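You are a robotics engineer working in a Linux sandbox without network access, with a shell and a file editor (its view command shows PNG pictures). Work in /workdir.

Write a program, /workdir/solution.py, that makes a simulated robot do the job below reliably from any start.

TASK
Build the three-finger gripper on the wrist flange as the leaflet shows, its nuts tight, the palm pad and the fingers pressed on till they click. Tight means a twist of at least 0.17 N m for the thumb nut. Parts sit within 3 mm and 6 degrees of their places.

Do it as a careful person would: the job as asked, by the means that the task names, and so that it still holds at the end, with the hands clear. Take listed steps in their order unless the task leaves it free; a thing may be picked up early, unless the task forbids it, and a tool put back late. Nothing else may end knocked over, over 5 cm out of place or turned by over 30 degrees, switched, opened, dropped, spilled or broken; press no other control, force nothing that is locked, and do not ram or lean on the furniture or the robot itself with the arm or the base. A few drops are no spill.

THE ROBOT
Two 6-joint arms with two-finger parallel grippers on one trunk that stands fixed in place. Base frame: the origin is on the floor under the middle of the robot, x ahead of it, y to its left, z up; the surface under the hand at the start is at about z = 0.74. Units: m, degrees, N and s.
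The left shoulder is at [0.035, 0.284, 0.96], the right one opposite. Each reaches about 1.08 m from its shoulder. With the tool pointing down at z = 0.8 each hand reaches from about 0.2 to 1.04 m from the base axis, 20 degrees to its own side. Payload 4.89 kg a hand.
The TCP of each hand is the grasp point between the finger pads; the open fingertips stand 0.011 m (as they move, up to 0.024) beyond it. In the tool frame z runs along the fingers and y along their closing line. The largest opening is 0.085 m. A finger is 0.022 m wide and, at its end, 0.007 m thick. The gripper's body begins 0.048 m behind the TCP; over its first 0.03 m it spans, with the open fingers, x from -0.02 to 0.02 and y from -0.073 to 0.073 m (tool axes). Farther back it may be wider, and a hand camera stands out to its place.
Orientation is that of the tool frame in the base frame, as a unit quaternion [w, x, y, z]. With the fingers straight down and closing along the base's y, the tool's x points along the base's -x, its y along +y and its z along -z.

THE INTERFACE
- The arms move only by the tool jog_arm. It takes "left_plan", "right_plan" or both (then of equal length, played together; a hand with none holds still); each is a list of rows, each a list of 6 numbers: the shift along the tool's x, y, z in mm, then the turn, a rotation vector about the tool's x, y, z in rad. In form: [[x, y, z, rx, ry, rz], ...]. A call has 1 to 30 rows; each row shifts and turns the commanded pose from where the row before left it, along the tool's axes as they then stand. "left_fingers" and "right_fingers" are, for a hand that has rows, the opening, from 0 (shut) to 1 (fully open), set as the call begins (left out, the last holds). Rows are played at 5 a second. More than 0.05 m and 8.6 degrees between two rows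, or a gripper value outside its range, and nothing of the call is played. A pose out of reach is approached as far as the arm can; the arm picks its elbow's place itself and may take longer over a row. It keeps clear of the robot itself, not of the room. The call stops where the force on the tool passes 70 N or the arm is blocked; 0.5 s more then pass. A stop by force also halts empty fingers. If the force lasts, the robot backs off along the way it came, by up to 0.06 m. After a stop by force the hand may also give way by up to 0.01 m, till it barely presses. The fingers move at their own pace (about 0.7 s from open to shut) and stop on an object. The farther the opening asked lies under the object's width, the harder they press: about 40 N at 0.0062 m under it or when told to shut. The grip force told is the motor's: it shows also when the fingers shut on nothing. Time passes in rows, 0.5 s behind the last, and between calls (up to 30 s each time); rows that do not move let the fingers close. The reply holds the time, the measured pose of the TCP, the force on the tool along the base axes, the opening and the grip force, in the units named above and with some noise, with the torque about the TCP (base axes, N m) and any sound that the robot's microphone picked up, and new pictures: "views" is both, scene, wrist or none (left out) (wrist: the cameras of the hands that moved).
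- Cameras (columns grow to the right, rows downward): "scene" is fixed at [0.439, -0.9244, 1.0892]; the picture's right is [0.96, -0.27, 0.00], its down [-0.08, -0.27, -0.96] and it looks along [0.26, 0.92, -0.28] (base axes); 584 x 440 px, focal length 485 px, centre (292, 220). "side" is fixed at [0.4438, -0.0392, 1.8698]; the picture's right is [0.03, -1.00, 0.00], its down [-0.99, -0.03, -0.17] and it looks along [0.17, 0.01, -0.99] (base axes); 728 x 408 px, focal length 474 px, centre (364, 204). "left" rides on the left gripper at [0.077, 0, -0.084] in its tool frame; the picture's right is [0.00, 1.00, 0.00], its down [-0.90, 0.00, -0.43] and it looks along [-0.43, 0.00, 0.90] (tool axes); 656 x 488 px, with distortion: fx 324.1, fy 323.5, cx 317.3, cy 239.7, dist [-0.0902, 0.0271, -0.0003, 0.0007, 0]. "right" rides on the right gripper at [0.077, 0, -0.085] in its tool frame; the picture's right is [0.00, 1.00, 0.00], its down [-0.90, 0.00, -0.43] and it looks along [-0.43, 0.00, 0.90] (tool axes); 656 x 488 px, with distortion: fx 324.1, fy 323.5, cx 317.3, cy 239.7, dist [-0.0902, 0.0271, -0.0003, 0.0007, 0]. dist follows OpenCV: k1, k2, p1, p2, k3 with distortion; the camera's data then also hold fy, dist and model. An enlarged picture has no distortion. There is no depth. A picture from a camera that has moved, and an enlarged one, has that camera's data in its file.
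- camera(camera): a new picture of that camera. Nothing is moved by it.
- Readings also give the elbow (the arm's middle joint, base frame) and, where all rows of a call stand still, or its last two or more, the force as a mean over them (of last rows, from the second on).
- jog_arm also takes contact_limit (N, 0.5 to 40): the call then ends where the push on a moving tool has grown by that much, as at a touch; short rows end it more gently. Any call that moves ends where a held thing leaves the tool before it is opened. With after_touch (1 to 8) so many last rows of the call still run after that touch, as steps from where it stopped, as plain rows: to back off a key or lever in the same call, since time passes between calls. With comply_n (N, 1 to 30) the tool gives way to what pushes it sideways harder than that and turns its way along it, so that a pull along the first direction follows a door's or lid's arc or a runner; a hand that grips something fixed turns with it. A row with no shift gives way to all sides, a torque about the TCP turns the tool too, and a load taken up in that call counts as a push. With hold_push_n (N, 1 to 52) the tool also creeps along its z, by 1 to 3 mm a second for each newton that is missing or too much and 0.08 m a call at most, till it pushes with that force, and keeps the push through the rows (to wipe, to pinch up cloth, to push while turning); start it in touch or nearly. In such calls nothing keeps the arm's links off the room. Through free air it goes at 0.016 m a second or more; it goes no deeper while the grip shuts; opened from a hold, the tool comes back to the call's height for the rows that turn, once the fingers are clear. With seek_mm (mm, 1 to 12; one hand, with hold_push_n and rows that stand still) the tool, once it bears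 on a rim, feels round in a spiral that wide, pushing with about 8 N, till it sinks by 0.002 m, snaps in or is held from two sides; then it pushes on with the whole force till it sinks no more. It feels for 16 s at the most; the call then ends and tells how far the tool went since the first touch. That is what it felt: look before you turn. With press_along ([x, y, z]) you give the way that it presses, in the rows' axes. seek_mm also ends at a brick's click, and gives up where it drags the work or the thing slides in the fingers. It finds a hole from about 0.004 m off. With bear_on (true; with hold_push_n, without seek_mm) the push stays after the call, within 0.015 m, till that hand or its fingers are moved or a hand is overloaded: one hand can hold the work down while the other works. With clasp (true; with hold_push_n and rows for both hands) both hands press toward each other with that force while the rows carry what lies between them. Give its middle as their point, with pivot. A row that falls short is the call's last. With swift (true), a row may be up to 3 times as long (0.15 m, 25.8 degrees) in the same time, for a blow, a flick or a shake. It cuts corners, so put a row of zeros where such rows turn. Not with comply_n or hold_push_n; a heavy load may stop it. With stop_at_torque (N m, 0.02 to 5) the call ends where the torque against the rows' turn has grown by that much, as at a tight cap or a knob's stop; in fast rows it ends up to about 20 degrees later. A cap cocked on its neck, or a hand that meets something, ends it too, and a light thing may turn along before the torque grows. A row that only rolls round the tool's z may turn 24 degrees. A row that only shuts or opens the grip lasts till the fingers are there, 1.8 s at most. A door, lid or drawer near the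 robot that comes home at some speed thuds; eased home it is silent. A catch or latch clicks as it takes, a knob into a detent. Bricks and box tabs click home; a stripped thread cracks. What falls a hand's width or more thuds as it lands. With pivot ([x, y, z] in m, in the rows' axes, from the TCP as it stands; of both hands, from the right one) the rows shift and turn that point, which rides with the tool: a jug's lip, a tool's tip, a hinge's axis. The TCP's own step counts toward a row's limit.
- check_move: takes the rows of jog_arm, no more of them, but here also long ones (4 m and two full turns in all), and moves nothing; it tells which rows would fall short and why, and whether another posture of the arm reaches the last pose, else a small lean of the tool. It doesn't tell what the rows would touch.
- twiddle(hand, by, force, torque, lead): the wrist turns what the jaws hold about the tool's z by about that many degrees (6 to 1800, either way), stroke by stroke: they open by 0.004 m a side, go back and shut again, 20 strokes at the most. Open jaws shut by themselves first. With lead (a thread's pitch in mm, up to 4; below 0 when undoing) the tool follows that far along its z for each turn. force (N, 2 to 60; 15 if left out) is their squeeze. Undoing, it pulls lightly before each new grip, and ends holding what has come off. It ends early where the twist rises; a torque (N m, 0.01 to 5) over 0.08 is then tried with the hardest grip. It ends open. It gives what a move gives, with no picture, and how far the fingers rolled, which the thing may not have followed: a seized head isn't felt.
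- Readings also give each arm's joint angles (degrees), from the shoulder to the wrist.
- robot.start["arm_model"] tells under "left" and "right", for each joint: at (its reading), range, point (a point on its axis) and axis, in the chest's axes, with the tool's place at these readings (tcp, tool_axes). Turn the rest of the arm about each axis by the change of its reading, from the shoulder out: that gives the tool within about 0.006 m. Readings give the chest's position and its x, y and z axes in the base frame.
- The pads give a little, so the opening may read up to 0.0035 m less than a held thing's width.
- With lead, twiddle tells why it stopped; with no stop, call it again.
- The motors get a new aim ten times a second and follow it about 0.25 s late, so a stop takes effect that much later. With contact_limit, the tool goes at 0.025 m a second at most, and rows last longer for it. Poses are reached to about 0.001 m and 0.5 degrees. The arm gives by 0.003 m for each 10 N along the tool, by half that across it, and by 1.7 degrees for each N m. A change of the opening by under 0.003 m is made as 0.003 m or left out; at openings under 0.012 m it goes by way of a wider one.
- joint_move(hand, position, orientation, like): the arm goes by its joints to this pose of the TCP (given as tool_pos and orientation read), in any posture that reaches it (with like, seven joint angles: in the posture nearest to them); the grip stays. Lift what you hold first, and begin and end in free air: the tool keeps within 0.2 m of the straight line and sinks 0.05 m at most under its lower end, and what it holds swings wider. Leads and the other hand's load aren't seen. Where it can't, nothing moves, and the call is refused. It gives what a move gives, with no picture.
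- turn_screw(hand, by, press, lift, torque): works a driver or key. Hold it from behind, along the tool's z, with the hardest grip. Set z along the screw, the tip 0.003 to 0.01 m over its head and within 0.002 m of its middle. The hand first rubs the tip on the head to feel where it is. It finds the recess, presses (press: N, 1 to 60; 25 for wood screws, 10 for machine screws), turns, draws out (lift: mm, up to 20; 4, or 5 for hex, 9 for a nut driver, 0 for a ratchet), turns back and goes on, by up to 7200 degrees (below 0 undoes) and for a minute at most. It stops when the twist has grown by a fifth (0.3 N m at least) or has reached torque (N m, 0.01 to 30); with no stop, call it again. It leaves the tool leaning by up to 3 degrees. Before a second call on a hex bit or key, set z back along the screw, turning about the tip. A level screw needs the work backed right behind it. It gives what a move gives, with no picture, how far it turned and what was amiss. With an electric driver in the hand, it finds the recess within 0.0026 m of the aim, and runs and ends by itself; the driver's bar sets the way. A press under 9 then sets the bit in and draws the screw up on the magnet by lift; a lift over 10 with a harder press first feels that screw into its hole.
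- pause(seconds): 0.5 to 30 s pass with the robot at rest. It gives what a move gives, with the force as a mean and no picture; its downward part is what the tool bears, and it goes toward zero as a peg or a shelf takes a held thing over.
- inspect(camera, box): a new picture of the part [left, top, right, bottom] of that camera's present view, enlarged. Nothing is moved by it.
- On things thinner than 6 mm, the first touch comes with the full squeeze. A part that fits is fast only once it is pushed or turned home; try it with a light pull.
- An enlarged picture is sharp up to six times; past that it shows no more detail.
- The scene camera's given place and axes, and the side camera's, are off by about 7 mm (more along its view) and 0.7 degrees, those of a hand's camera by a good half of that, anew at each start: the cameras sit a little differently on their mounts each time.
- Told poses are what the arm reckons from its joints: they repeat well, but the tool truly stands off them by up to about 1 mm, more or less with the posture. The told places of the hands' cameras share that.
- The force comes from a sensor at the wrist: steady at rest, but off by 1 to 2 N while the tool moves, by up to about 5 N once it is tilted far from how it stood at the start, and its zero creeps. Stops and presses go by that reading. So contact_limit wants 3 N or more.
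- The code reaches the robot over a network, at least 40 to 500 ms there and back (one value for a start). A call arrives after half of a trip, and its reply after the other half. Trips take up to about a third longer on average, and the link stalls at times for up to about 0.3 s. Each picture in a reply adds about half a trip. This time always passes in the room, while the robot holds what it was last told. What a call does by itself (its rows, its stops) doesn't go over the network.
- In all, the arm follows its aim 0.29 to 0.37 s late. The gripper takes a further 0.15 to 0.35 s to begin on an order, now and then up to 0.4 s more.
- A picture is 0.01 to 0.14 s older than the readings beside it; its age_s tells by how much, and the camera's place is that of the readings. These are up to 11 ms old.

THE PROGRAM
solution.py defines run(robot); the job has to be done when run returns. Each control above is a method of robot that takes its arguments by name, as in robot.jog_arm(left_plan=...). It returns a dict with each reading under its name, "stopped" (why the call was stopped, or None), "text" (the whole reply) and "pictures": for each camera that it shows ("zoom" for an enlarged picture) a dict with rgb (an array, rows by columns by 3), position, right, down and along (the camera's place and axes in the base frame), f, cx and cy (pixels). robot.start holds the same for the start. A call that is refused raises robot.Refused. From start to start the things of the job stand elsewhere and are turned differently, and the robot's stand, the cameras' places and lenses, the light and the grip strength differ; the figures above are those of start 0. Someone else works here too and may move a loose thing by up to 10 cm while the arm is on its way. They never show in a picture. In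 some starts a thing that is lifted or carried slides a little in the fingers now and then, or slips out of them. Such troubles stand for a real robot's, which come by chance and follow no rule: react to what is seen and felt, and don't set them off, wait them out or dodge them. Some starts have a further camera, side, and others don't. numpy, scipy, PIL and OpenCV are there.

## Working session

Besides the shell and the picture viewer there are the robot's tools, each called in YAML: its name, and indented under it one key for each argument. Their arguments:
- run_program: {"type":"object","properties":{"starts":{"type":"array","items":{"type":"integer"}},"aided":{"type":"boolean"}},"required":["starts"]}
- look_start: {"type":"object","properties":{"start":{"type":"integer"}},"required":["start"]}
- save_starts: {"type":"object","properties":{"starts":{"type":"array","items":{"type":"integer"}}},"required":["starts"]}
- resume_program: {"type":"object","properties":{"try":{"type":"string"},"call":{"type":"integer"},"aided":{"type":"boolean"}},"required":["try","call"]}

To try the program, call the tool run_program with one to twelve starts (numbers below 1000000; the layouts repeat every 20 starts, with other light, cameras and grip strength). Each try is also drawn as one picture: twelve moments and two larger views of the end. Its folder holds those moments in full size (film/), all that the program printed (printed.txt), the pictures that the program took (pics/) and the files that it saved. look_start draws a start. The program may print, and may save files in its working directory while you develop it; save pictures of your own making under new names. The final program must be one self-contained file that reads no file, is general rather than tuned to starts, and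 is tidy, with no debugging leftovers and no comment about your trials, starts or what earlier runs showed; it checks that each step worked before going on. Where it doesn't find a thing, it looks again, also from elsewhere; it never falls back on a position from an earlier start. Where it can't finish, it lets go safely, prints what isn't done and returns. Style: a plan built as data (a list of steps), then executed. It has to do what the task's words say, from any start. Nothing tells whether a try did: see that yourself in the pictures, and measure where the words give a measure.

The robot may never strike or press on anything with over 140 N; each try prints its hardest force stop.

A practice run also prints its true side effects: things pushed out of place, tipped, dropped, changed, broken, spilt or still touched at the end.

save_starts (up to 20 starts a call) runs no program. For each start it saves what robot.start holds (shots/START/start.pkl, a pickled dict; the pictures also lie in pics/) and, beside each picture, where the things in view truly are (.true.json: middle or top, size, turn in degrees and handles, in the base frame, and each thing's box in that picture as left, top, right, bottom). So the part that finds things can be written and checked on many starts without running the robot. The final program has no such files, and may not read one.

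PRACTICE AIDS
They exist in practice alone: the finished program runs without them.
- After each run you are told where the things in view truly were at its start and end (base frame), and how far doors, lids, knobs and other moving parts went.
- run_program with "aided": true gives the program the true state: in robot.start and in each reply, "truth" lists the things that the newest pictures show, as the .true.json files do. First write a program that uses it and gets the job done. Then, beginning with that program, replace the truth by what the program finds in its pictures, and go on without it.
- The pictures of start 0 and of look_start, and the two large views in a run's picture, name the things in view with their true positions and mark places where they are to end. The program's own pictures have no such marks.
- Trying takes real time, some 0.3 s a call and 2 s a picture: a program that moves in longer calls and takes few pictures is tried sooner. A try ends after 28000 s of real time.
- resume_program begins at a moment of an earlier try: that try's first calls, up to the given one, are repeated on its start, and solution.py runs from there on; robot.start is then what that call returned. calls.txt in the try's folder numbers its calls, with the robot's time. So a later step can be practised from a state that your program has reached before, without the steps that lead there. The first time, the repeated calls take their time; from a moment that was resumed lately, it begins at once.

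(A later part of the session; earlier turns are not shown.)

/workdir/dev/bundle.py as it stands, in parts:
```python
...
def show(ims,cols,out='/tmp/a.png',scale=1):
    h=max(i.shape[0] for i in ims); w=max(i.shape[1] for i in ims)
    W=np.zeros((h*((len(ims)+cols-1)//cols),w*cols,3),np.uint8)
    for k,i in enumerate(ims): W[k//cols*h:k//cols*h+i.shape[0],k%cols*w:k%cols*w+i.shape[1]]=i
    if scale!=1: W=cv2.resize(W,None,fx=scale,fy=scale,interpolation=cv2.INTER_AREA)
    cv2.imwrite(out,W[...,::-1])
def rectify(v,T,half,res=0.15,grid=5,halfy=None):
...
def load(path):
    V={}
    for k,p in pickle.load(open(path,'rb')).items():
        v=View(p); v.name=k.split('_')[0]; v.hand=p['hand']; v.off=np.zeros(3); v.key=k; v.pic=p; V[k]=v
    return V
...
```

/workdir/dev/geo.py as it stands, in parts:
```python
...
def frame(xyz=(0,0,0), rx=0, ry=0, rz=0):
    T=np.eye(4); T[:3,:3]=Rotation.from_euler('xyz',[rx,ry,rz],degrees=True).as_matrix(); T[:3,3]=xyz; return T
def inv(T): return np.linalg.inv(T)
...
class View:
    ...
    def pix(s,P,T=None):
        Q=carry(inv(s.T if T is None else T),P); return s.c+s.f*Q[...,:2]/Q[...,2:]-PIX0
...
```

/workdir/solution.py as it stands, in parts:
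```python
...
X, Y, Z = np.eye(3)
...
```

```bash
cd /workdir && cat dev/geo.py dev/bundle.py && cat solution.py | tail -60
```

```text
import math
import numpy as np
import cv2
from scipy.spatial.transform import Rotation
MM=1e-3
def unit(v):
    v=np.asarray(v,float); return v/np.maximum(np.linalg.norm(v,axis=-1,keepdims=True),1e-12)
def frame(xyz=(0,0,0), rx=0, ry=0, rz=0):
    T=np.eye(4); T[:3,:3]=Rotation.from_euler('xyz',[rx,ry,rz],degrees=True).as_matrix(); T[:3,3]=xyz; return T
def inv(T): return np.linalg.inv(T)
def carry(T,P): return np.asarray(P,float)@T[:3,:3].T+T[:3,3]
def twist(v):
    T=np.eye(4); T[:3,:3]=Rotation.from_rotvec(v[3:]).as_matrix(); T[:3,3]=v[:3]; return T
def circle(r,z,n=32,at=(0,0)):
    a=np.arange(n)*2*np.pi/n
    return np.c_[at[0]+r*np.cos(a),at[1]+r*np.sin(a),np.full(n,float(z))]
def rect(sx,sy,z,r=0,at=(0,0)):
    out=[]
    for k,(i,j) in enumerate([(1,1),(-1,1),(-1,-1),(1,-1)]):
        for a in (np.radians(90*k+np.linspace(0,90,5)) if r else [0]):
            out.append([at[0]+i*(sx/2-r)+r*np.cos(a),at[1]+j*(sy/2-r)+r*np.sin(a),z])
    return np.array(out,float)
def inset(xy,d,z):
    xy=np.array(xy,float)[:,:2]
    t=unit(np.roll(xy,-1,0)-xy); n=np.c_[-t[:,1],t[:,0]]
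    if np.sum(n*(xy.mean(0)-xy))<0: n=-n
    m=np.roll(n,1,0)
    return np.c_[xy+d*(n+m)/(1+np.sum(n*m,1))[:,None],np.full(len(xy),float(z))]
class Piece:
    def __init__(s,a,b,na,nb,planes=None): s.a,s.b,s.na,s.nb,s.planes=a,b,na,nb,planes
    def moved(s,T):
        R=T[:3,:3]; pl=None
        if s.planes is not None:
            n=s.planes[:,:3]@R.T; pl=np.c_[n,s.planes[:,3]+n@T[:3,3]]
        return Piece(carry(T,s.a),carry(T,s.b),s.na@R.T,s.nb@R.T,pl)
def loft(*rings):
    V=np.array(rings,float); mid=V.reshape(-1,3).mean(0); W=np.roll(V,-1,1)
    side=unit(np.cross(W[1:]-V[:-1],V[1:]-W[:-1])); cen=(V[1:]+V[:-1]+W[1:]+W[:-1])/4
    side*=np.sign(np.sum(side*(cen-mid),-1))[...,None]
    caps=[]
    for k in (0,-1):
        n=unit(np.cross(V[k],W[k]).sum(0)); caps.append(n*np.sign(n@(V[k].mean(0)-mid)))
    faces=np.concatenate([np.tile(caps[0],(1,V.shape[1],1)),side,np.tile(caps[1],(1,V.shape[1],1))])
    cat=lambda *x: np.concatenate([i.reshape(-1,3) for i in x])
    n=cat(side,np.array(caps)); pl=np.c_[n,np.max(V.reshape(-1,3)@n.T,0)]
    return Piece(cat(V,V[:-1]),cat(W,V[1:]),cat(faces[:-1],side),cat(faces[1:],np.roll(side,1,1)),pl)
def mark(ring,normal=(0,0,1)):
    ring=np.array(ring,float); n=np.tile(np.array(normal,float),(len(ring),1))
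    return Piece(ring,np.roll(ring,-1,0),n,n)
def lathe(profile,n=32,at=(0,0)): return loft(*[circle(r,z,n,at) for r,z in profile])
def block(sx,sy,z0,z1,r=0,c0=0,c1=0,at=(0,0)):
    lv=([(c0,z0)] if c0 else [])+[(0,z0+c0),(0,z1-c1)]+([(c1,z1)] if c1 else [])
    return loft(*[rect(sx-2*d,sy-2*d,z,max(r-d,0.2) if r else 0,at) for d,z in lv])
def prism(xy,z0,z1,c0=0,c1=0):
    lv=([(c0,z0)] if c0 else [])+[(0,z0+c0),(0,z1-c1)]+([(c1,z1)] if c1 else [])
    return loft(*[inset(xy,d,z) for d,z in lv])
def thrice(pieces,a0=0): return [p.moved(frame(rz=a0+a)) for a in (0,120,240) for p in pieces]
class Shape:
    def __init__(s,pieces,step=1.0,like=None):
        a,b,na,nb=[np.concatenate([getattr(p,k) for p in pieces]) for k in ('a','b','na','nb')]
        drawn=np.concatenate([np.full(len(p.a),p.planes is None) for p in pieces])
        if like is None:
            L=np.linalg.norm(b-a,axis=1); n=np.where(L>0.3,np.maximum(np.round(L/step),1),0).astype(int)
            s.i=np.repeat(np.arange(len(a)),n); s.u=np.concatenate([(np.arange(k)+.5)/k for k in n if k])
        else: s.i,s.u=like.i,like.u
        i=s.i
        s.points=(a[i]+s.u[:,None]*(b-a)[i])*MM; s.tangents=unit(b-a)[i]; s.na,s.nb=na[i],nb[i]
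        s.sharp=(drawn|(np.sum(na*nb,1)<0.87))[i]
        s.solids=[(p.planes[:,:3],p.planes[:,3]*MM,p.a.mean(0)*MM,np.linalg.norm(p.a-p.a.mean(0),axis=1).max()*MM) for p in pieces if p.planes is not None]
    def hides(s,P,eye,grow=-0.00005):
        hid=np.zeros(len(P),bool); D=eye-P; d=unit(D)
        for n,o,c,r in s.solids:
            k=np.flatnonzero(~hid&(np.linalg.norm(np.cross(c-P,d),axis=1)<r+abs(grow)))
            if not len(k): continue
            h=P[k]@n.T-o-grow; v=D[k]@n.T; t=-h/np.where(abs(v)<1e-12,1e-12,v)
            hid[k]=np.maximum(np.where(v<0,t,0).max(1),0)<np.minimum(np.where(v>=0,t,1).min(1),1)
        return hid
    def seen(s,eye):
        d=unit(eye-s.points); fa,fb=np.sum(d*s.na,1)>0,np.sum(d*s.nb,1)>0
        k=np.flatnonzero(np.where(s.sharp,fa|fb,fa!=fb))
        return k[~s.hides(s.points[k],eye)]
class View:
    def __init__(s,pic):
        s.rgb=pic['rgb']; s.f=pic['f']; s.c=np.array([pic['cx'],pic['cy']])
        s.told=np.eye(4); s.told[:3,:3]=Rotation.from_matrix(np.c_[pic['right'],pic['down'],pic['along']]).as_matrix(); s.told[:3,3]=pic['position']
        s.T=s.told
        s.img=cv2.GaussianBlur(np.sqrt(s.rgb.astype(np.float32)+4),(0,0),0.8)
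    def pix(s,P,T=None):
        Q=carry(inv(s.T if T is None else T),P); return s.c+s.f*Q[...,:2]/Q[...,2:]-PIX0
PIX0=0.5
def edges_near(view,uv,nrm,reach):
    """edge strength profiles along the normals; peaks only"""
    d=np.arange(-reach-2,reach+3,dtype=np.float32); tg=np.c_[-nrm[:,1],nrm[:,0]]
    prof=0
    for k in (-2,0,2):
        m=(uv[:,None]+k*tg[:,None]+d[None,:,None]*nrm[:,None]).astype(np.float32)
        prof=prof+cv2.remap(view.img,m[...,0],m[...,1],cv2.INTER_LINEAR,borderMode=cv2.BORDER_REPLICATE)/3
    g=np.linalg.norm(prof[:,2:]-prof[:,:-2],axis=2)/2
    l,c,r=g[:,:-2],g[:,1:-1],g[:,2:]
    peak=(c>l)&(c>=r)
    off=d[2:-2]+0.5*(l-r)/np.minimum(l-2*c+r,-1e-6)*peak
    return off,np.where(peak,c*c/(c*c+0.15**2),0)*(c>0.05)
import pickle, inspect, sys
from geo import *
import models
np.set_printoptions(precision=2,suppress=True,linewidth=200)
def defaults(fn): return {k:float(v.default) for k,v in inspect.signature(fn).parameters.items()}
def overlay(v,shape,T,zoom=1):
    im=cv2.resize(v.rgb,None,fx=zoom,fy=zoom,interpolation=cv2.INTER_CUBIC).copy()
    k=shape.seen(carry(inv(T),v.T[:3,3]))
    for u in (v.pix(carry(T,shape.points[k]))+.5)*zoom-.5:
        if abs(u).max()<5000: cv2.circle(im,(int(round(u[0]*16)),int(round(u[1]*16))),12,(0,255,0),-1,cv2.LINE_AA,4)
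    return im
def show(ims,cols,out='/tmp/a.png',scale=1):
    h=max(i.shape[0] for i in ims); w=max(i.shape[1] for i in ims)
    W=np.zeros((h*((len(ims)+cols-1)//cols),w*cols,3),np.uint8)
    for k,i in enumerate(ims): W[k//cols*h:k//cols*h+i.shape[0],k%cols*w:k%cols*w+i.shape[1]]=i
    if scale!=1: W=cv2.resize(W,None,fx=scale,fy=scale,interpolation=cv2.INTER_AREA)
    cv2.imwrite(out,W[...,::-1])
def rectify(v,T,half,res=0.15,grid=5,halfy=None):
    halfy=halfy or half
    x=np.arange(-half,half,res); y=np.arange(-halfy,halfy,res); X,Y=np.meshgrid(x,-y)
    m=v.pix(carry(T,np.dstack([X,Y,0*X])*MM)).astype(np.float32)
    im=cv2.remap(v.rgb,m[...,0],m[...,1],cv2.INTER_CUBIC)
    ov=im.copy()
    for g in range(-200,201,grid):
        u=int(round((g+half)/res)); w=int(round((-g+halfy)/res))
        cv2.line(ov,(u,0),(u,9999),(0,255,255) if g else (255,0,255),1); cv2.line(ov,(0,w),(9999,w),(0,255,255) if g else (255,0,255),1)
    im=cv2.addWeighted(im,.75,ov,.25,0)
    for g in range(-200,201,grid*2):
        cv2.putText(im,str(g),(int((g+half)/res)-8,12),0,.4,(255,255,255)); cv2.putText(im,str(g),(0,int((-g+halfy)/res)+4),0,.4,(255,255,255))
    return im
def solve(objs,views,cam,sigmas,free_dims=True,slack=0.0003,campri=(0.004,0.007)):
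    """objs: name -> dict(fn,par,T,free,dof); views: list of View with .name,.hand,.off"""
    for sig in sigmas:
        cols={}; n=0
        def add(k,m):
            nonlocal n; cols[k]=slice(n,n+m); n+=m
        for h in cam: add(('cam',h),6)
        for k,o in objs.items(): add(('T',k),6); add(('d',k),len(o['free']))
        for i,v in enumerate(views): add(('v',i),3)
        H=np.zeros((n,n)); b=np.zeros(n); stats=[]
        for k,o in objs.items():
            o['S']=Shape(o['fn'](**o['par']),o.get('step',1))
            o['dS']=[(Shape(o['fn'](**{**o['par'],p:o['par'][p]+.01}),like=o['S']).points-o['S'].points)/.01 for p in o['free']] if free_dims else []
        for i,v in enumerate(views):
            o=objs[v.name]; S=o['S']; T=o['T']
            v.T=frame(v.off)@v.told@cam[v.hand]
            k=S.seen(carry(inv(T),v.T[:3,3])); P=S.points[k]; uv=v.pix(carry(T,P))
            ok=(uv>4).all(1)&(uv<np.array(v.rgb.shape[1::-1])-4).all(1); k,P,uv=k[ok],P[ok],uv[ok]
            t=unit(v.pix(carry(T,P+1e-4*S.tangents[k]))-uv); nr=np.c_[-t[:,1],t[:,0]]
            off,st=edges_near(v,uv,nr,int(3*sig+2))
            w=st*np.exp(-.5*(off/sig)**2); W=w.sum(1); r=(w*off).sum(1)/(W+1e-9); W=W/(W+.3)/max(sig,1)**2*.1
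            J=np.zeros((len(P),n)); dn=lambda u:np.sum((u-uv)*nr,1)
            for j,e in enumerate(np.eye(6)*1e-5):
                J[:,cols['cam',v.hand].start+j]=dn(v.pix(carry(T,P),v.T@twist(e)))/1e-5
                J[:,cols['T',v.name].start+j]=dn(v.pix(carry(T@twist(e),P)))/1e-5
                if j<3: J[:,cols['v',i].start+j]=dn(v.pix(carry(T,P),twist(e)@v.T))/1e-5
            for j,d in enumerate(o['dS']): J[:,cols['d',v.name].start+j]=dn(v.pix(carry(T,P+d[k]*.01)))/.01
            H+=J.T@(J*W[:,None]); b+=J.T@(W*r); v.stat=(w.max(1).mean(),math.sqrt((W*r*r).sum()/W.sum()))
        for h in cam:
            s=cols['cam',h]; p=np.repeat(1/np.array(campri)**2,3); H[s,s]+=np.diag(p)
            if campri[0]>1e-4: b[s]-=p*np.r_[cam[h][:3,3],Rotation.from_matrix(cam[h][:3,:3]).as_rotvec()]
        for k,o in objs.items():
            s=cols['T',k]; H[s,s]+=np.diag(np.where(np.array(o['dof'])>0,[1e3]*3+[10]*3,1e14))
            s=cols['d',k]; H[s,s]+=np.eye(len(o['free']))*1
        for i,v in enumerate(views):
            s=cols['v',i]; H[s,s]+=np.eye(3)/slack**2; b[s]-=v.off/slack**2
        x=np.linalg.solve(H,b)
        for h in cam: cam[h]=cam[h]@twist(x[cols['cam',h]])
        for k,o in objs.items():
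            o['T']=o['T']@twist(x[cols['T',k]])
            for p,d in zip(o['free'],x[cols['d',k]]): o['par'][p]+=float(d)
        for i,v in enumerate(views): v.off=v.off+x[cols['v',i]]; v.T=frame(v.off)@v.told@cam[v.hand]
def load(path):
    V={}
    for k,p in pickle.load(open(path,'rb')).items():
        v=View(p); v.name=k.split('_')[0]; v.hand=p['hand']; v.off=np.zeros(3); v.key=k; v.pic=p; V[k]=v
    return V
def report(objs,views,cam):
    for h in cam: print(h,cam[h][:3,3]*1000,Rotation.from_matrix(cam[h][:3,:3]).as_rotvec(degrees=True))
    for k,o in objs.items(): print(k,o['T'][:3,3]*1000,Rotation.from_matrix(o['T'][:3,:3]).as_euler('xyz',degrees=True),' '.join(f'{p}={o["par"][p]:.2f}' for p in o['free']))
    for v in views: print('  ',v.key,v.off*1000,np.array(v.stat))
def obj(name,T,free='',dof=(1,1,0,0,0,1),**par):
    fn=getattr(models,name); return dict(fn=fn,par={**defaults(fn),**par},T=T,free=free.split(),dof=dof)
        """Poses from start to goal, turning the way round that the last joint allows."""
        (lean0, turn0), (lean1, turn1) = lean_and_turn(start), lean_and_turn(goal)
        turn = wrap(turn1 - turn0)
        ends = [self.posture(T, -3) for T in (start, goal)]
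        if all(ends):
            change = ends[1][0] - ends[0][0]
            turn += 360 * round((self.sign * (change[5] - change[0]) - turn) / 360)
        swept = math.hypot(math.degrees(length(lean1 - lean0)), turn) * 1.1
        n = max(1, math.ceil(length(goal[:3, 3] - start[:3, 3]) / step), math.ceil(swept / 8))
        return [twist(np.r_[(1 - s) * start[:3, 3] + s * goal[:3, 3], (1 - s) * lean0 + s * lean1])
                @ frame(rz=turn0 + s * turn) @ DOWN for s in np.arange(1, n + 1) / n]

    def play(self, poses, gap=None, **options):
        """Plays a list of poses; tells whether they ran to their end."""
        if gap is not None:
            options[self.side + "_fingers"] = float(np.clip(gap / FULL_GAP, 0, 1))
        for i in range(0, len(poses), 30):
            batch = poses[i:i + 30]
            rows = [(untwist(inv(a) @ b) * [1000, 1000, 1000, 1, 1, 1]).tolist() for a, b in zip([self.aim] + batch, batch)]
            reply = self.read(self.robot.jog_arm(**{self.side + "_plan": rows}, **options))
            self.aim = self.T if reply["stopped"] else batch[-1]
            if reply["stopped"]:
                return False
        return True

    def move(self, *goals, gap=None, step=0.04):
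        """Goes through free air by way of the goals."""
        for _ in range(3):
            poses = []
            for goal in goals:
                poses += self.way(poses[-1] if poses else self.aim, goal, step)
            if not self.play(poses + [poses[-1]], gap):
                raise Trouble(f"the {self.side} arm was stopped: {self.reply['stopped']}")
            off, turn = apart(self.T, goals[-1])
            if off < 0.002 and turn < 1.2:
                return
            self.aim, goals = self.T, goals[-1:]
        raise Trouble(f"the {self.side} arm does not reach its pose")

SIGHT = unit([-0.146, 0, 0.989])
def run(robot):
    import pickle
    A={s:Arm(robot,s) for s in ('left','right')}
    out=[]
    park={s:frame((0.45,0.5*a.sign,1.08))@DOWN for s,a in A.items()}
    A['left'].move(park['left'])
    for s in ('right','left'):
        a=A[s]
        for x,y in [(.44,.36),(.44,.12),(.66,.12),(.86,.12),(.88,.36),(.66,.36)]:
            t=np.array([x,y*a.sign,0.74])
            for lean in (0,8,16,24,32,40):
                R=frame(rz=bearing(t-a.base))@frame(ry=-lean)@frame(rz=-bearing(t-a.base))@DOWN
                d=R[:3,:3]@SIGHT
                T=pose(R[:3,:3],t-d*0.39/-d[2]-R[:3,:3]@CAMERA[:3,3])
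                if a.posture(T): break
            a.move(T)
            p=robot.inspect(camera=s,box=[130,0,506,280])['pictures']['zoom']; p['hand']=s; p['tool']=a.T; out.append(p)
            print(s,x,y,lean,np.round(T[:3,3],2),np.round(apart(a.T,T),4)) if 0 else None
        a.move(park[s])
    pickle.dump(out,open('survey.pkl','wb'))
```

View /workdir/start0/pics/000_scene.png

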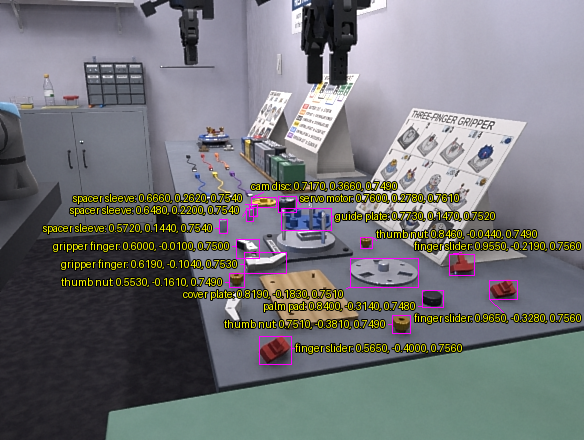

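View /workdir/start0/pics/000_side.png

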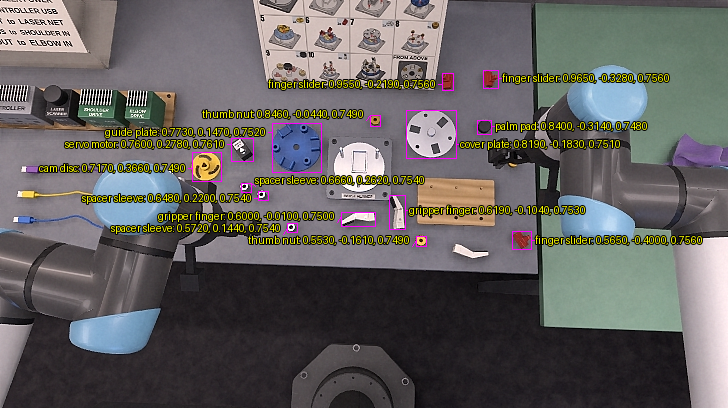

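```bash
cd /workdir && cat > /tmp/s.py <<'E'
import sys,pickle
sys.path.insert(0,'dev')
from bundle import show
P=pickle.load(open('runs/009_start0/survey.pkl','rb'))
show([p['rgb'] for p in P],4,scale=0.7)
E
python3 /tmp/s.py; ls shots/0 shots/0/pics; cat shots/0/pics/*side*.true.json | head -c 1500
```

```text
shots/0:
pics
start.pkl

shots/0/pics:
000_left.json
000_left.png
000_left.true.json
000_right.json
000_right.png
000_right.true.json
000_scene.json
000_scene.png
000_scene.true.json
000_side.json
000_side.png
000_side.true.json
{"time_s": 0.0, "things": [{"name": "servo motor", "centre": [0.76, 0.278, 0.761], "size": [0.028, 0.046, 0.043], "yaw": -52.0, "tilt": 0, "foot_top_z": [0.74, 0.783], "box": [231, 138, 253, 161]}, {"name": "spacer sleeve", "centre": [0.648, 0.22, 0.754], "size": [0.018, 0.018, 0.028], "yaw": 179.0, "tilt": 0, "foot_top_z": [0.74, 0.768], "box": [258, 191, 268, 200]}, {"name": "spacer sleeve", "centre": [0.572, 0.144, 0.754], "size": [0.018, 0.018, 0.028], "yaw": -96.0, "tilt": 0, "foot_top_z": [0.74, 0.768], "box": [287, 223, 297, 232]}, {"name": "spacer sleeve", "centre": [0.666, 0.262, 0.754], "size": [0.018, 0.018, 0.028], "yaw": 47.0, "tilt": 0, "foot_top_z": [0.74, 0.768], "box": [241, 183, 251, 192]}, {"name": "guide plate", "centre": [0.773, 0.147, 0.752], "size": [0.122, 0.122, 0.025], "yaw": -172.0, "tilt": 0, "foot_top_z": [0.74, 0.765], "box": [272, 123, 321, 172]}, {"name": "cam disc", "centre": [0.717, 0.366, 0.749], "size": [0.071, 0.07, 0.018], "yaw": 161.0, "tilt": 0, "foot_top_z": [0.74, 0.758], "box": [192, 152, 221, 181]}, {"name": "finger slider", "centre": [0.565, -0.4, 0.756], "size": [0.02, 0.038, 0.037], "yaw": 123.0, "tilt": 35, "foot_top_z": [0.735, 0.777], "box": [512, 231, 531, 249]}, {"name": "finger slider",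 "centre": [0.965, -0.328, 0.756], "size": [0.02, 0.038, 0.037], "yaw": 94.0, "tilt": 35, "foot_top_z": [0.735, 0.777], "box": [483, 70, 498, 88]}, {"name": "finger slider", "centre": [0.955, -0.219, 0.756], "size": [0.02, 0.038, 0.037], "yaw
```

View /tmp/a.png

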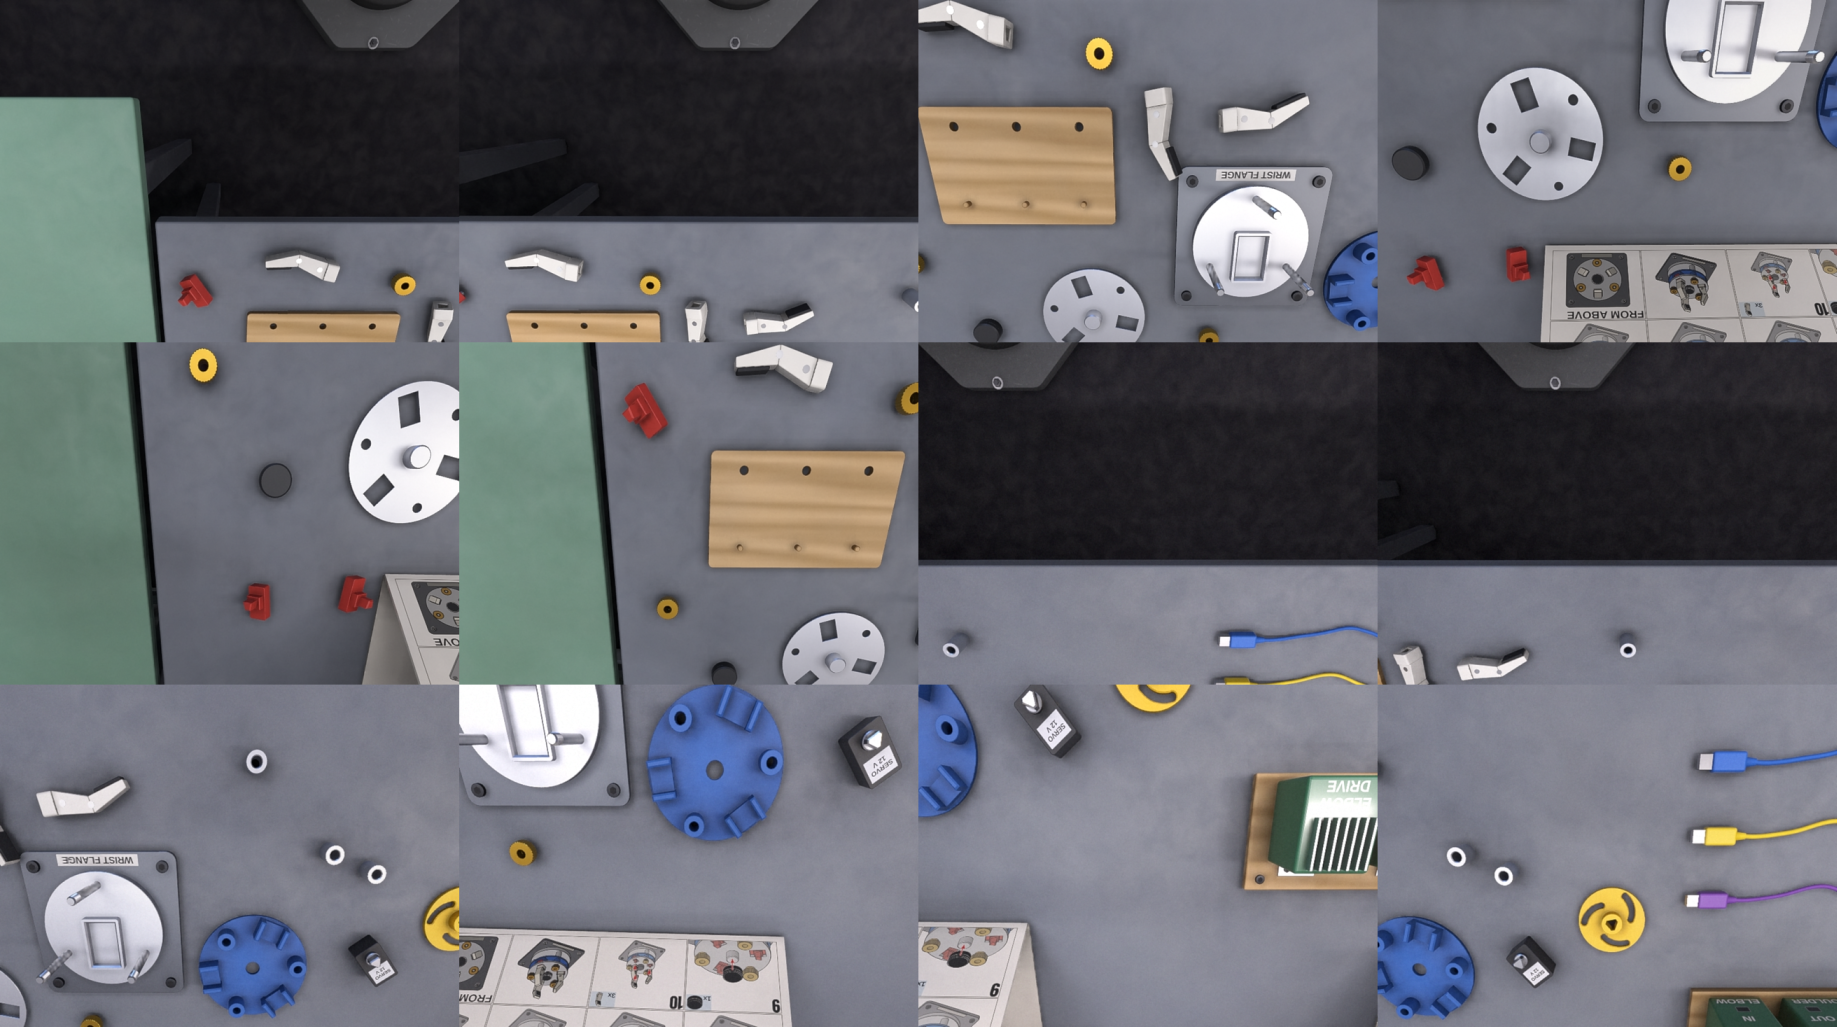

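```bash
cd /workdir && cat > dev/build.sh <<'E'
#!/bin/bash
cd /workdir; cat src/*.py > dev/lib.py; cat src/*.py $1 > solution.py
E
chmod +x dev/build.sh
cat > /tmp/s.py <<'E'
import sys,pickle,glob,json,cv2
import numpy as np
sys.path.insert(0,'dev')
from bundle import show
from geo import View
ims=[]
for s in range(20):
    P=pickle.load(open(glob.glob(f'runs/0[01][019]_start{s}/survey.pkl')[0],'rb'))
    x=np.arange(1.15,0.25,-0.003); y=np.arange(0.7,-0.7,-0.003); Y,X=np.meshgrid(y,x)
    best=np.full(X.shape,1e9); out=np.zeros(X.shape+(3,),np.uint8)
    for p in P:
        v=View(p); m=v.pix(np.dstack([X,Y,X*0+0.745])).astype(np.float32)
        d=np.maximum(abs(m[...,0]-328)/328,abs(m[...,1]-244)/244); k=(d<1)&(d<best)
        im=cv2.remap(cv2.GaussianBlur(v.rgb,(0,0),1.2),m[...,0],m[...,1],cv2.INTER_LINEAR); out[k]=im[k]; best[k]=d[k]
    cv2.putText(out,str(s),(5,290),0,.7,(255,255,0),2); ims.append(out)
    t=json.load(open(f'shots/{s}/pics/000_scene.true.json'))['things']
    print(s,[a['foot_top_z'][0] for a in t if a['name'] in('spacer sleeve','servo motor')],end=' | ')
show(ims,4)
E
python3 /tmp/s.py
```

```text
0 [0.74, 0.74, 0.74, 0.74] | 1 [0.74, 0.74, 0.74, 0.74] | 2 [0.74, 0.74, 0.74, 0.74] | 3 [0.74, 0.74, 0.74, 0.74] | 4 [0.74, 0.74, 0.74, 0.74] | 5 [0.74, 0.74, 0.74, 0.74] | 6 [0.74, 0.74, 0.74, 0.74] | 7 [0.74, 0.74, 0.74, 0.74] | 8 [0.74, 0.74, 0.74, 0.74] | 9 [0.74, 0.74, 0.74, 0.74] | 10 [0.74, 0.74, 0.74, 0.74] | 11 [0.74, 0.74, 0.74, 0.74] | 12 [0.74, 0.74, 0.74, 0.74] | 13 [0.74, 0.74, 0.74, 0.74] | 14 [0.74, 0.74, 0.74, 0.74] | 15 [0.74, 0.74, 0.74, 0.74] | 16 [0.74, 0.74, 0.74, 0.74] | 17 [0.74, 0.74, 0.74, 0.74] | 18 [0.74, 0.74, 0.74, 0.74] | 19 [0.74, 0.74, 0.74, 0.74] | 
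```

View /tmp/a.png

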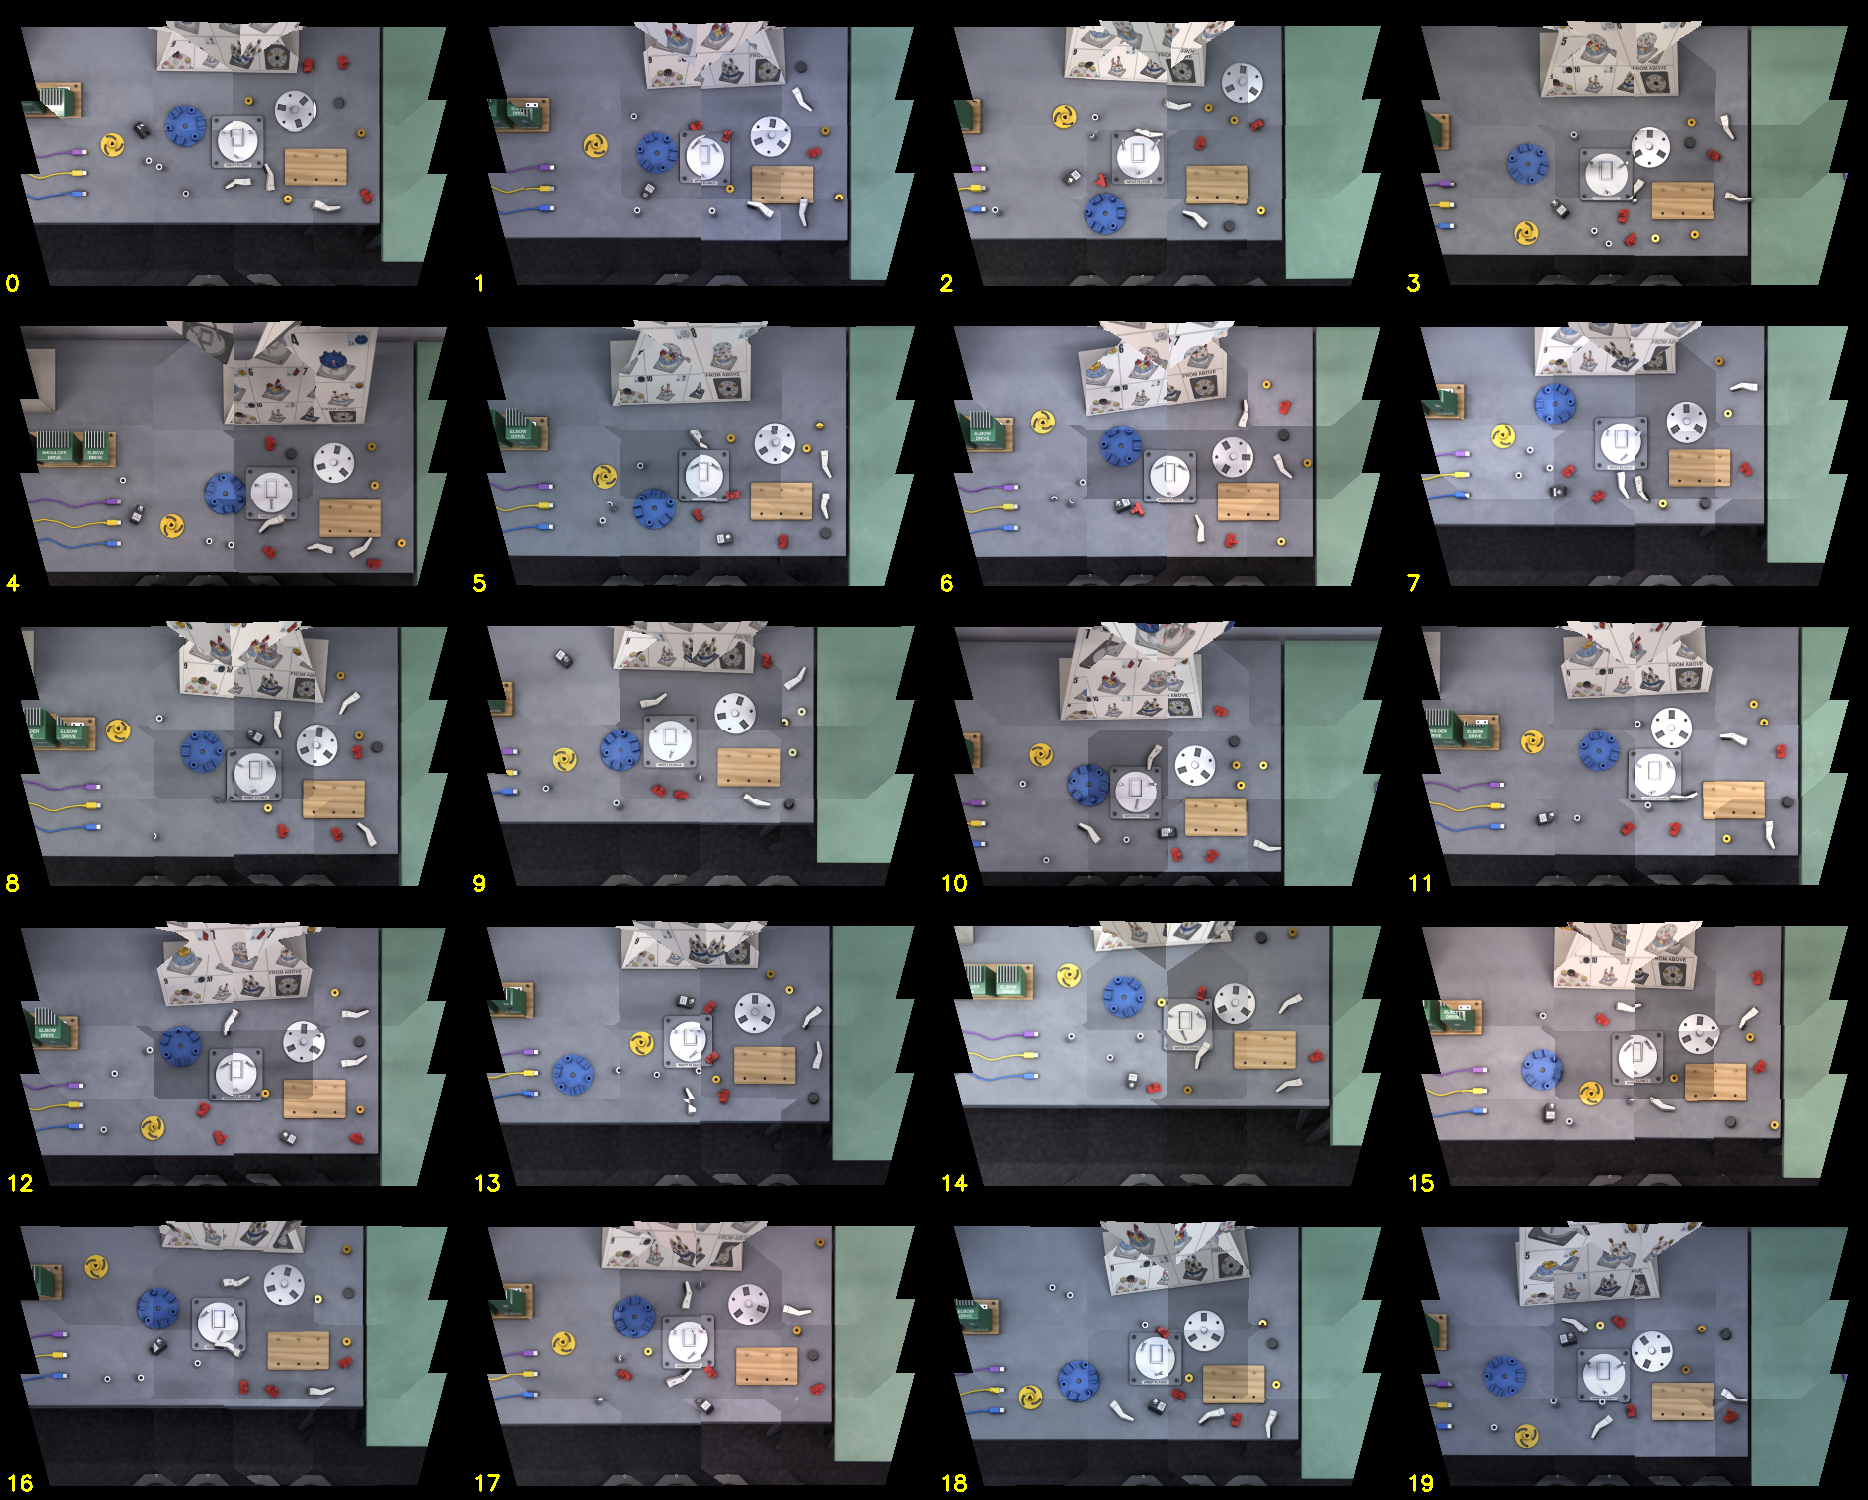

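```bash
cd /workdir && cat > /tmp/s.py <<'E'
import sys,pickle,glob,json,cv2
import numpy as np
sys.path.insert(0,'dev')
from bundle import show,rectify
from geo import *
np.set_printoptions(precision=2,suppress=True,linewidth=200)
for s in (0,5,9):
    P=pickle.load(open(glob.glob(f'runs/0[01][019]_start{s}/survey.pkl')[0],'rb'))
    for p in P[::3]:
        C=inv(p['tool'])@View(p).told
        print(s,p['hand'],C[:3,3]*1000,Rotation.from_matrix(C[:3,:3]).as_euler('xyz',degrees=True),p['f'],p['cx'],p['cy'],p['rgb'].shape)
P=pickle.load(open('runs/009_start0/survey.pkl','rb'))
ims=[rectify(View(P[k]),frame((0.652,-0.245,0.752)),100,0.25,10,100) for k in (2,5)]
show(ims,2)
E
python3 /tmp/s.py; ls runs/006_start0/pics | head -80 | tr '\n' ' '; python3 -c "
import pickle; print(list(pickle.load(open('/workdir/runs/006_start0/views0.pkl','rb')).keys()))"
```

```text
0 right [ 76.3   0.6 -84.6] [-25.46  -0.03  90.06] 529.9 327.4 419.8 (489, 656, 3)
0 right [ 76.46   0.83 -84.7 ] [-25.41  -0.04  90.04] 529.9 327.4 419.8 (489, 656, 3)
0 left [ 77.   -0.3 -85.2] [-25.46  -0.03  89.98] 529.9 327.4 419.8 (489, 656, 3)
0 left [ 76.78  -0.57 -84.96] [-25.46   0.05  90.01] 529.9 327.4 419.8 (489, 656, 3)
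5 right [ 77.13   0.26 -84.55] [-25.4   -0.04  89.95] 529.9 327.4 419.8 (489, 656, 3)
5 right [ 77.99   0.31 -85.27] [-25.52   0.03  90.04] 529.9 327.4 419.8 (489, 656, 3)
5 left [ 76.5   0.5 -84.9] [-25.47  -0.04  90.08] 529.9 327.4 419.8 (489, 656, 3)
5 left [ 76.99   0.   -84.88] [-25.63  -0.07  90.04] 529.9 327.4 419.8 (489, 656, 3)
9 right [ 77.53  -0.18 -84.86] [-25.46   0.01  90.07] 529.9 327.4 419.8 (489, 656, 3)
9 right [ 77.76   0.07 -84.88] [-25.63   0.01  90.04] 529.9 327.4 419.8 (489, 656, 3)
9 left [ 76.5   0.2 -85. ] [-25.49   0.05  90.  ] 529.9 327.4 419.8 (489, 656, 3)
9 left [ 76.77   0.1  -85.15] [-25.54   0.03  89.95] 529.9 327.4 419.8 (489, 656, 3)
000_left.json 000_left.png 000_right.json 000_right.png 000_scene.json 000_scene.png 000_side.json 000_side.png 006_zoom.json 006_zoom.png 011_zoom.json 011_zoom.png 016_zoom.json 016_zoom.png 022_zoom.json 022_zoom.png 027_zoom.json 027_zoom.png 032_zoom.json 032_zoom.png 037_zoom.json 037_zoom.png 042_zoom.json 042_zoom.png 047_zoom.json 047_zoom.png 052_zoom.json 052_zoom.png 057_zoom.json 057_zoom.png 061_left.json 061_left.png 065_zoom.json 065_zoom.png 070_zoom.json 070_zoom.png 075_zoom.json 075_zoom.png 080_zoom.json 080_zoom.png 095_zoom.json 095_zoom.png 098_zoom.json 098_zoom.png 102_zoom.json 102_zoom.png 106_zoom.json 106_zoom.png 110_zoom.json 110_zoom.png 120_zoom.json 120_zoom.png 126_zoom.json 126_zoom.png 131_zoom.json 131_zoom.png 142_zoom.json 142_zoom.png 150_zoom.json 150_zoom.png 155_zoom.json 155_zoom.png 159_zoom.json 159_zoom.png 164_zoom.json 164_zoom.png 168_zoom.json 168_zoom.png 173_zoom.json 173_zoom.png 177_zoom.json 177_zoom.png 182_zoom.json 182_zoom.png 186_zoom.json 186_zoom.png 191_zoom.json 191_zoom.png 195_zoom.json 195_zoom.png ['cam_0', 'cam_1', 'cam_2', 'cam_3', 'sleeve_0',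 'sleeve_1', 'sleeve_2', 'guide_0', 'guide_1', 'guide_2', 'guide_3', 'servo_0', 'servo_1', 'servo_2', 'servo_3', 'flange_0', 'flange_1', 'flange_2', 'flange_3', 'flange_4', 'cover_0', 'cover_1', 'cover_2', 'pad_0', 'pad_1', 'pad_2', 'nut_0', 'nut_1', 'nut_2', 'slider_0', 'slider_1', 'slider_2', 'slider_3', 'slider_4', 'slider_5', 'slider_6', 'finger_0', 'finger_1', 'finger_2', 'finger_3', 'finger_4']
```

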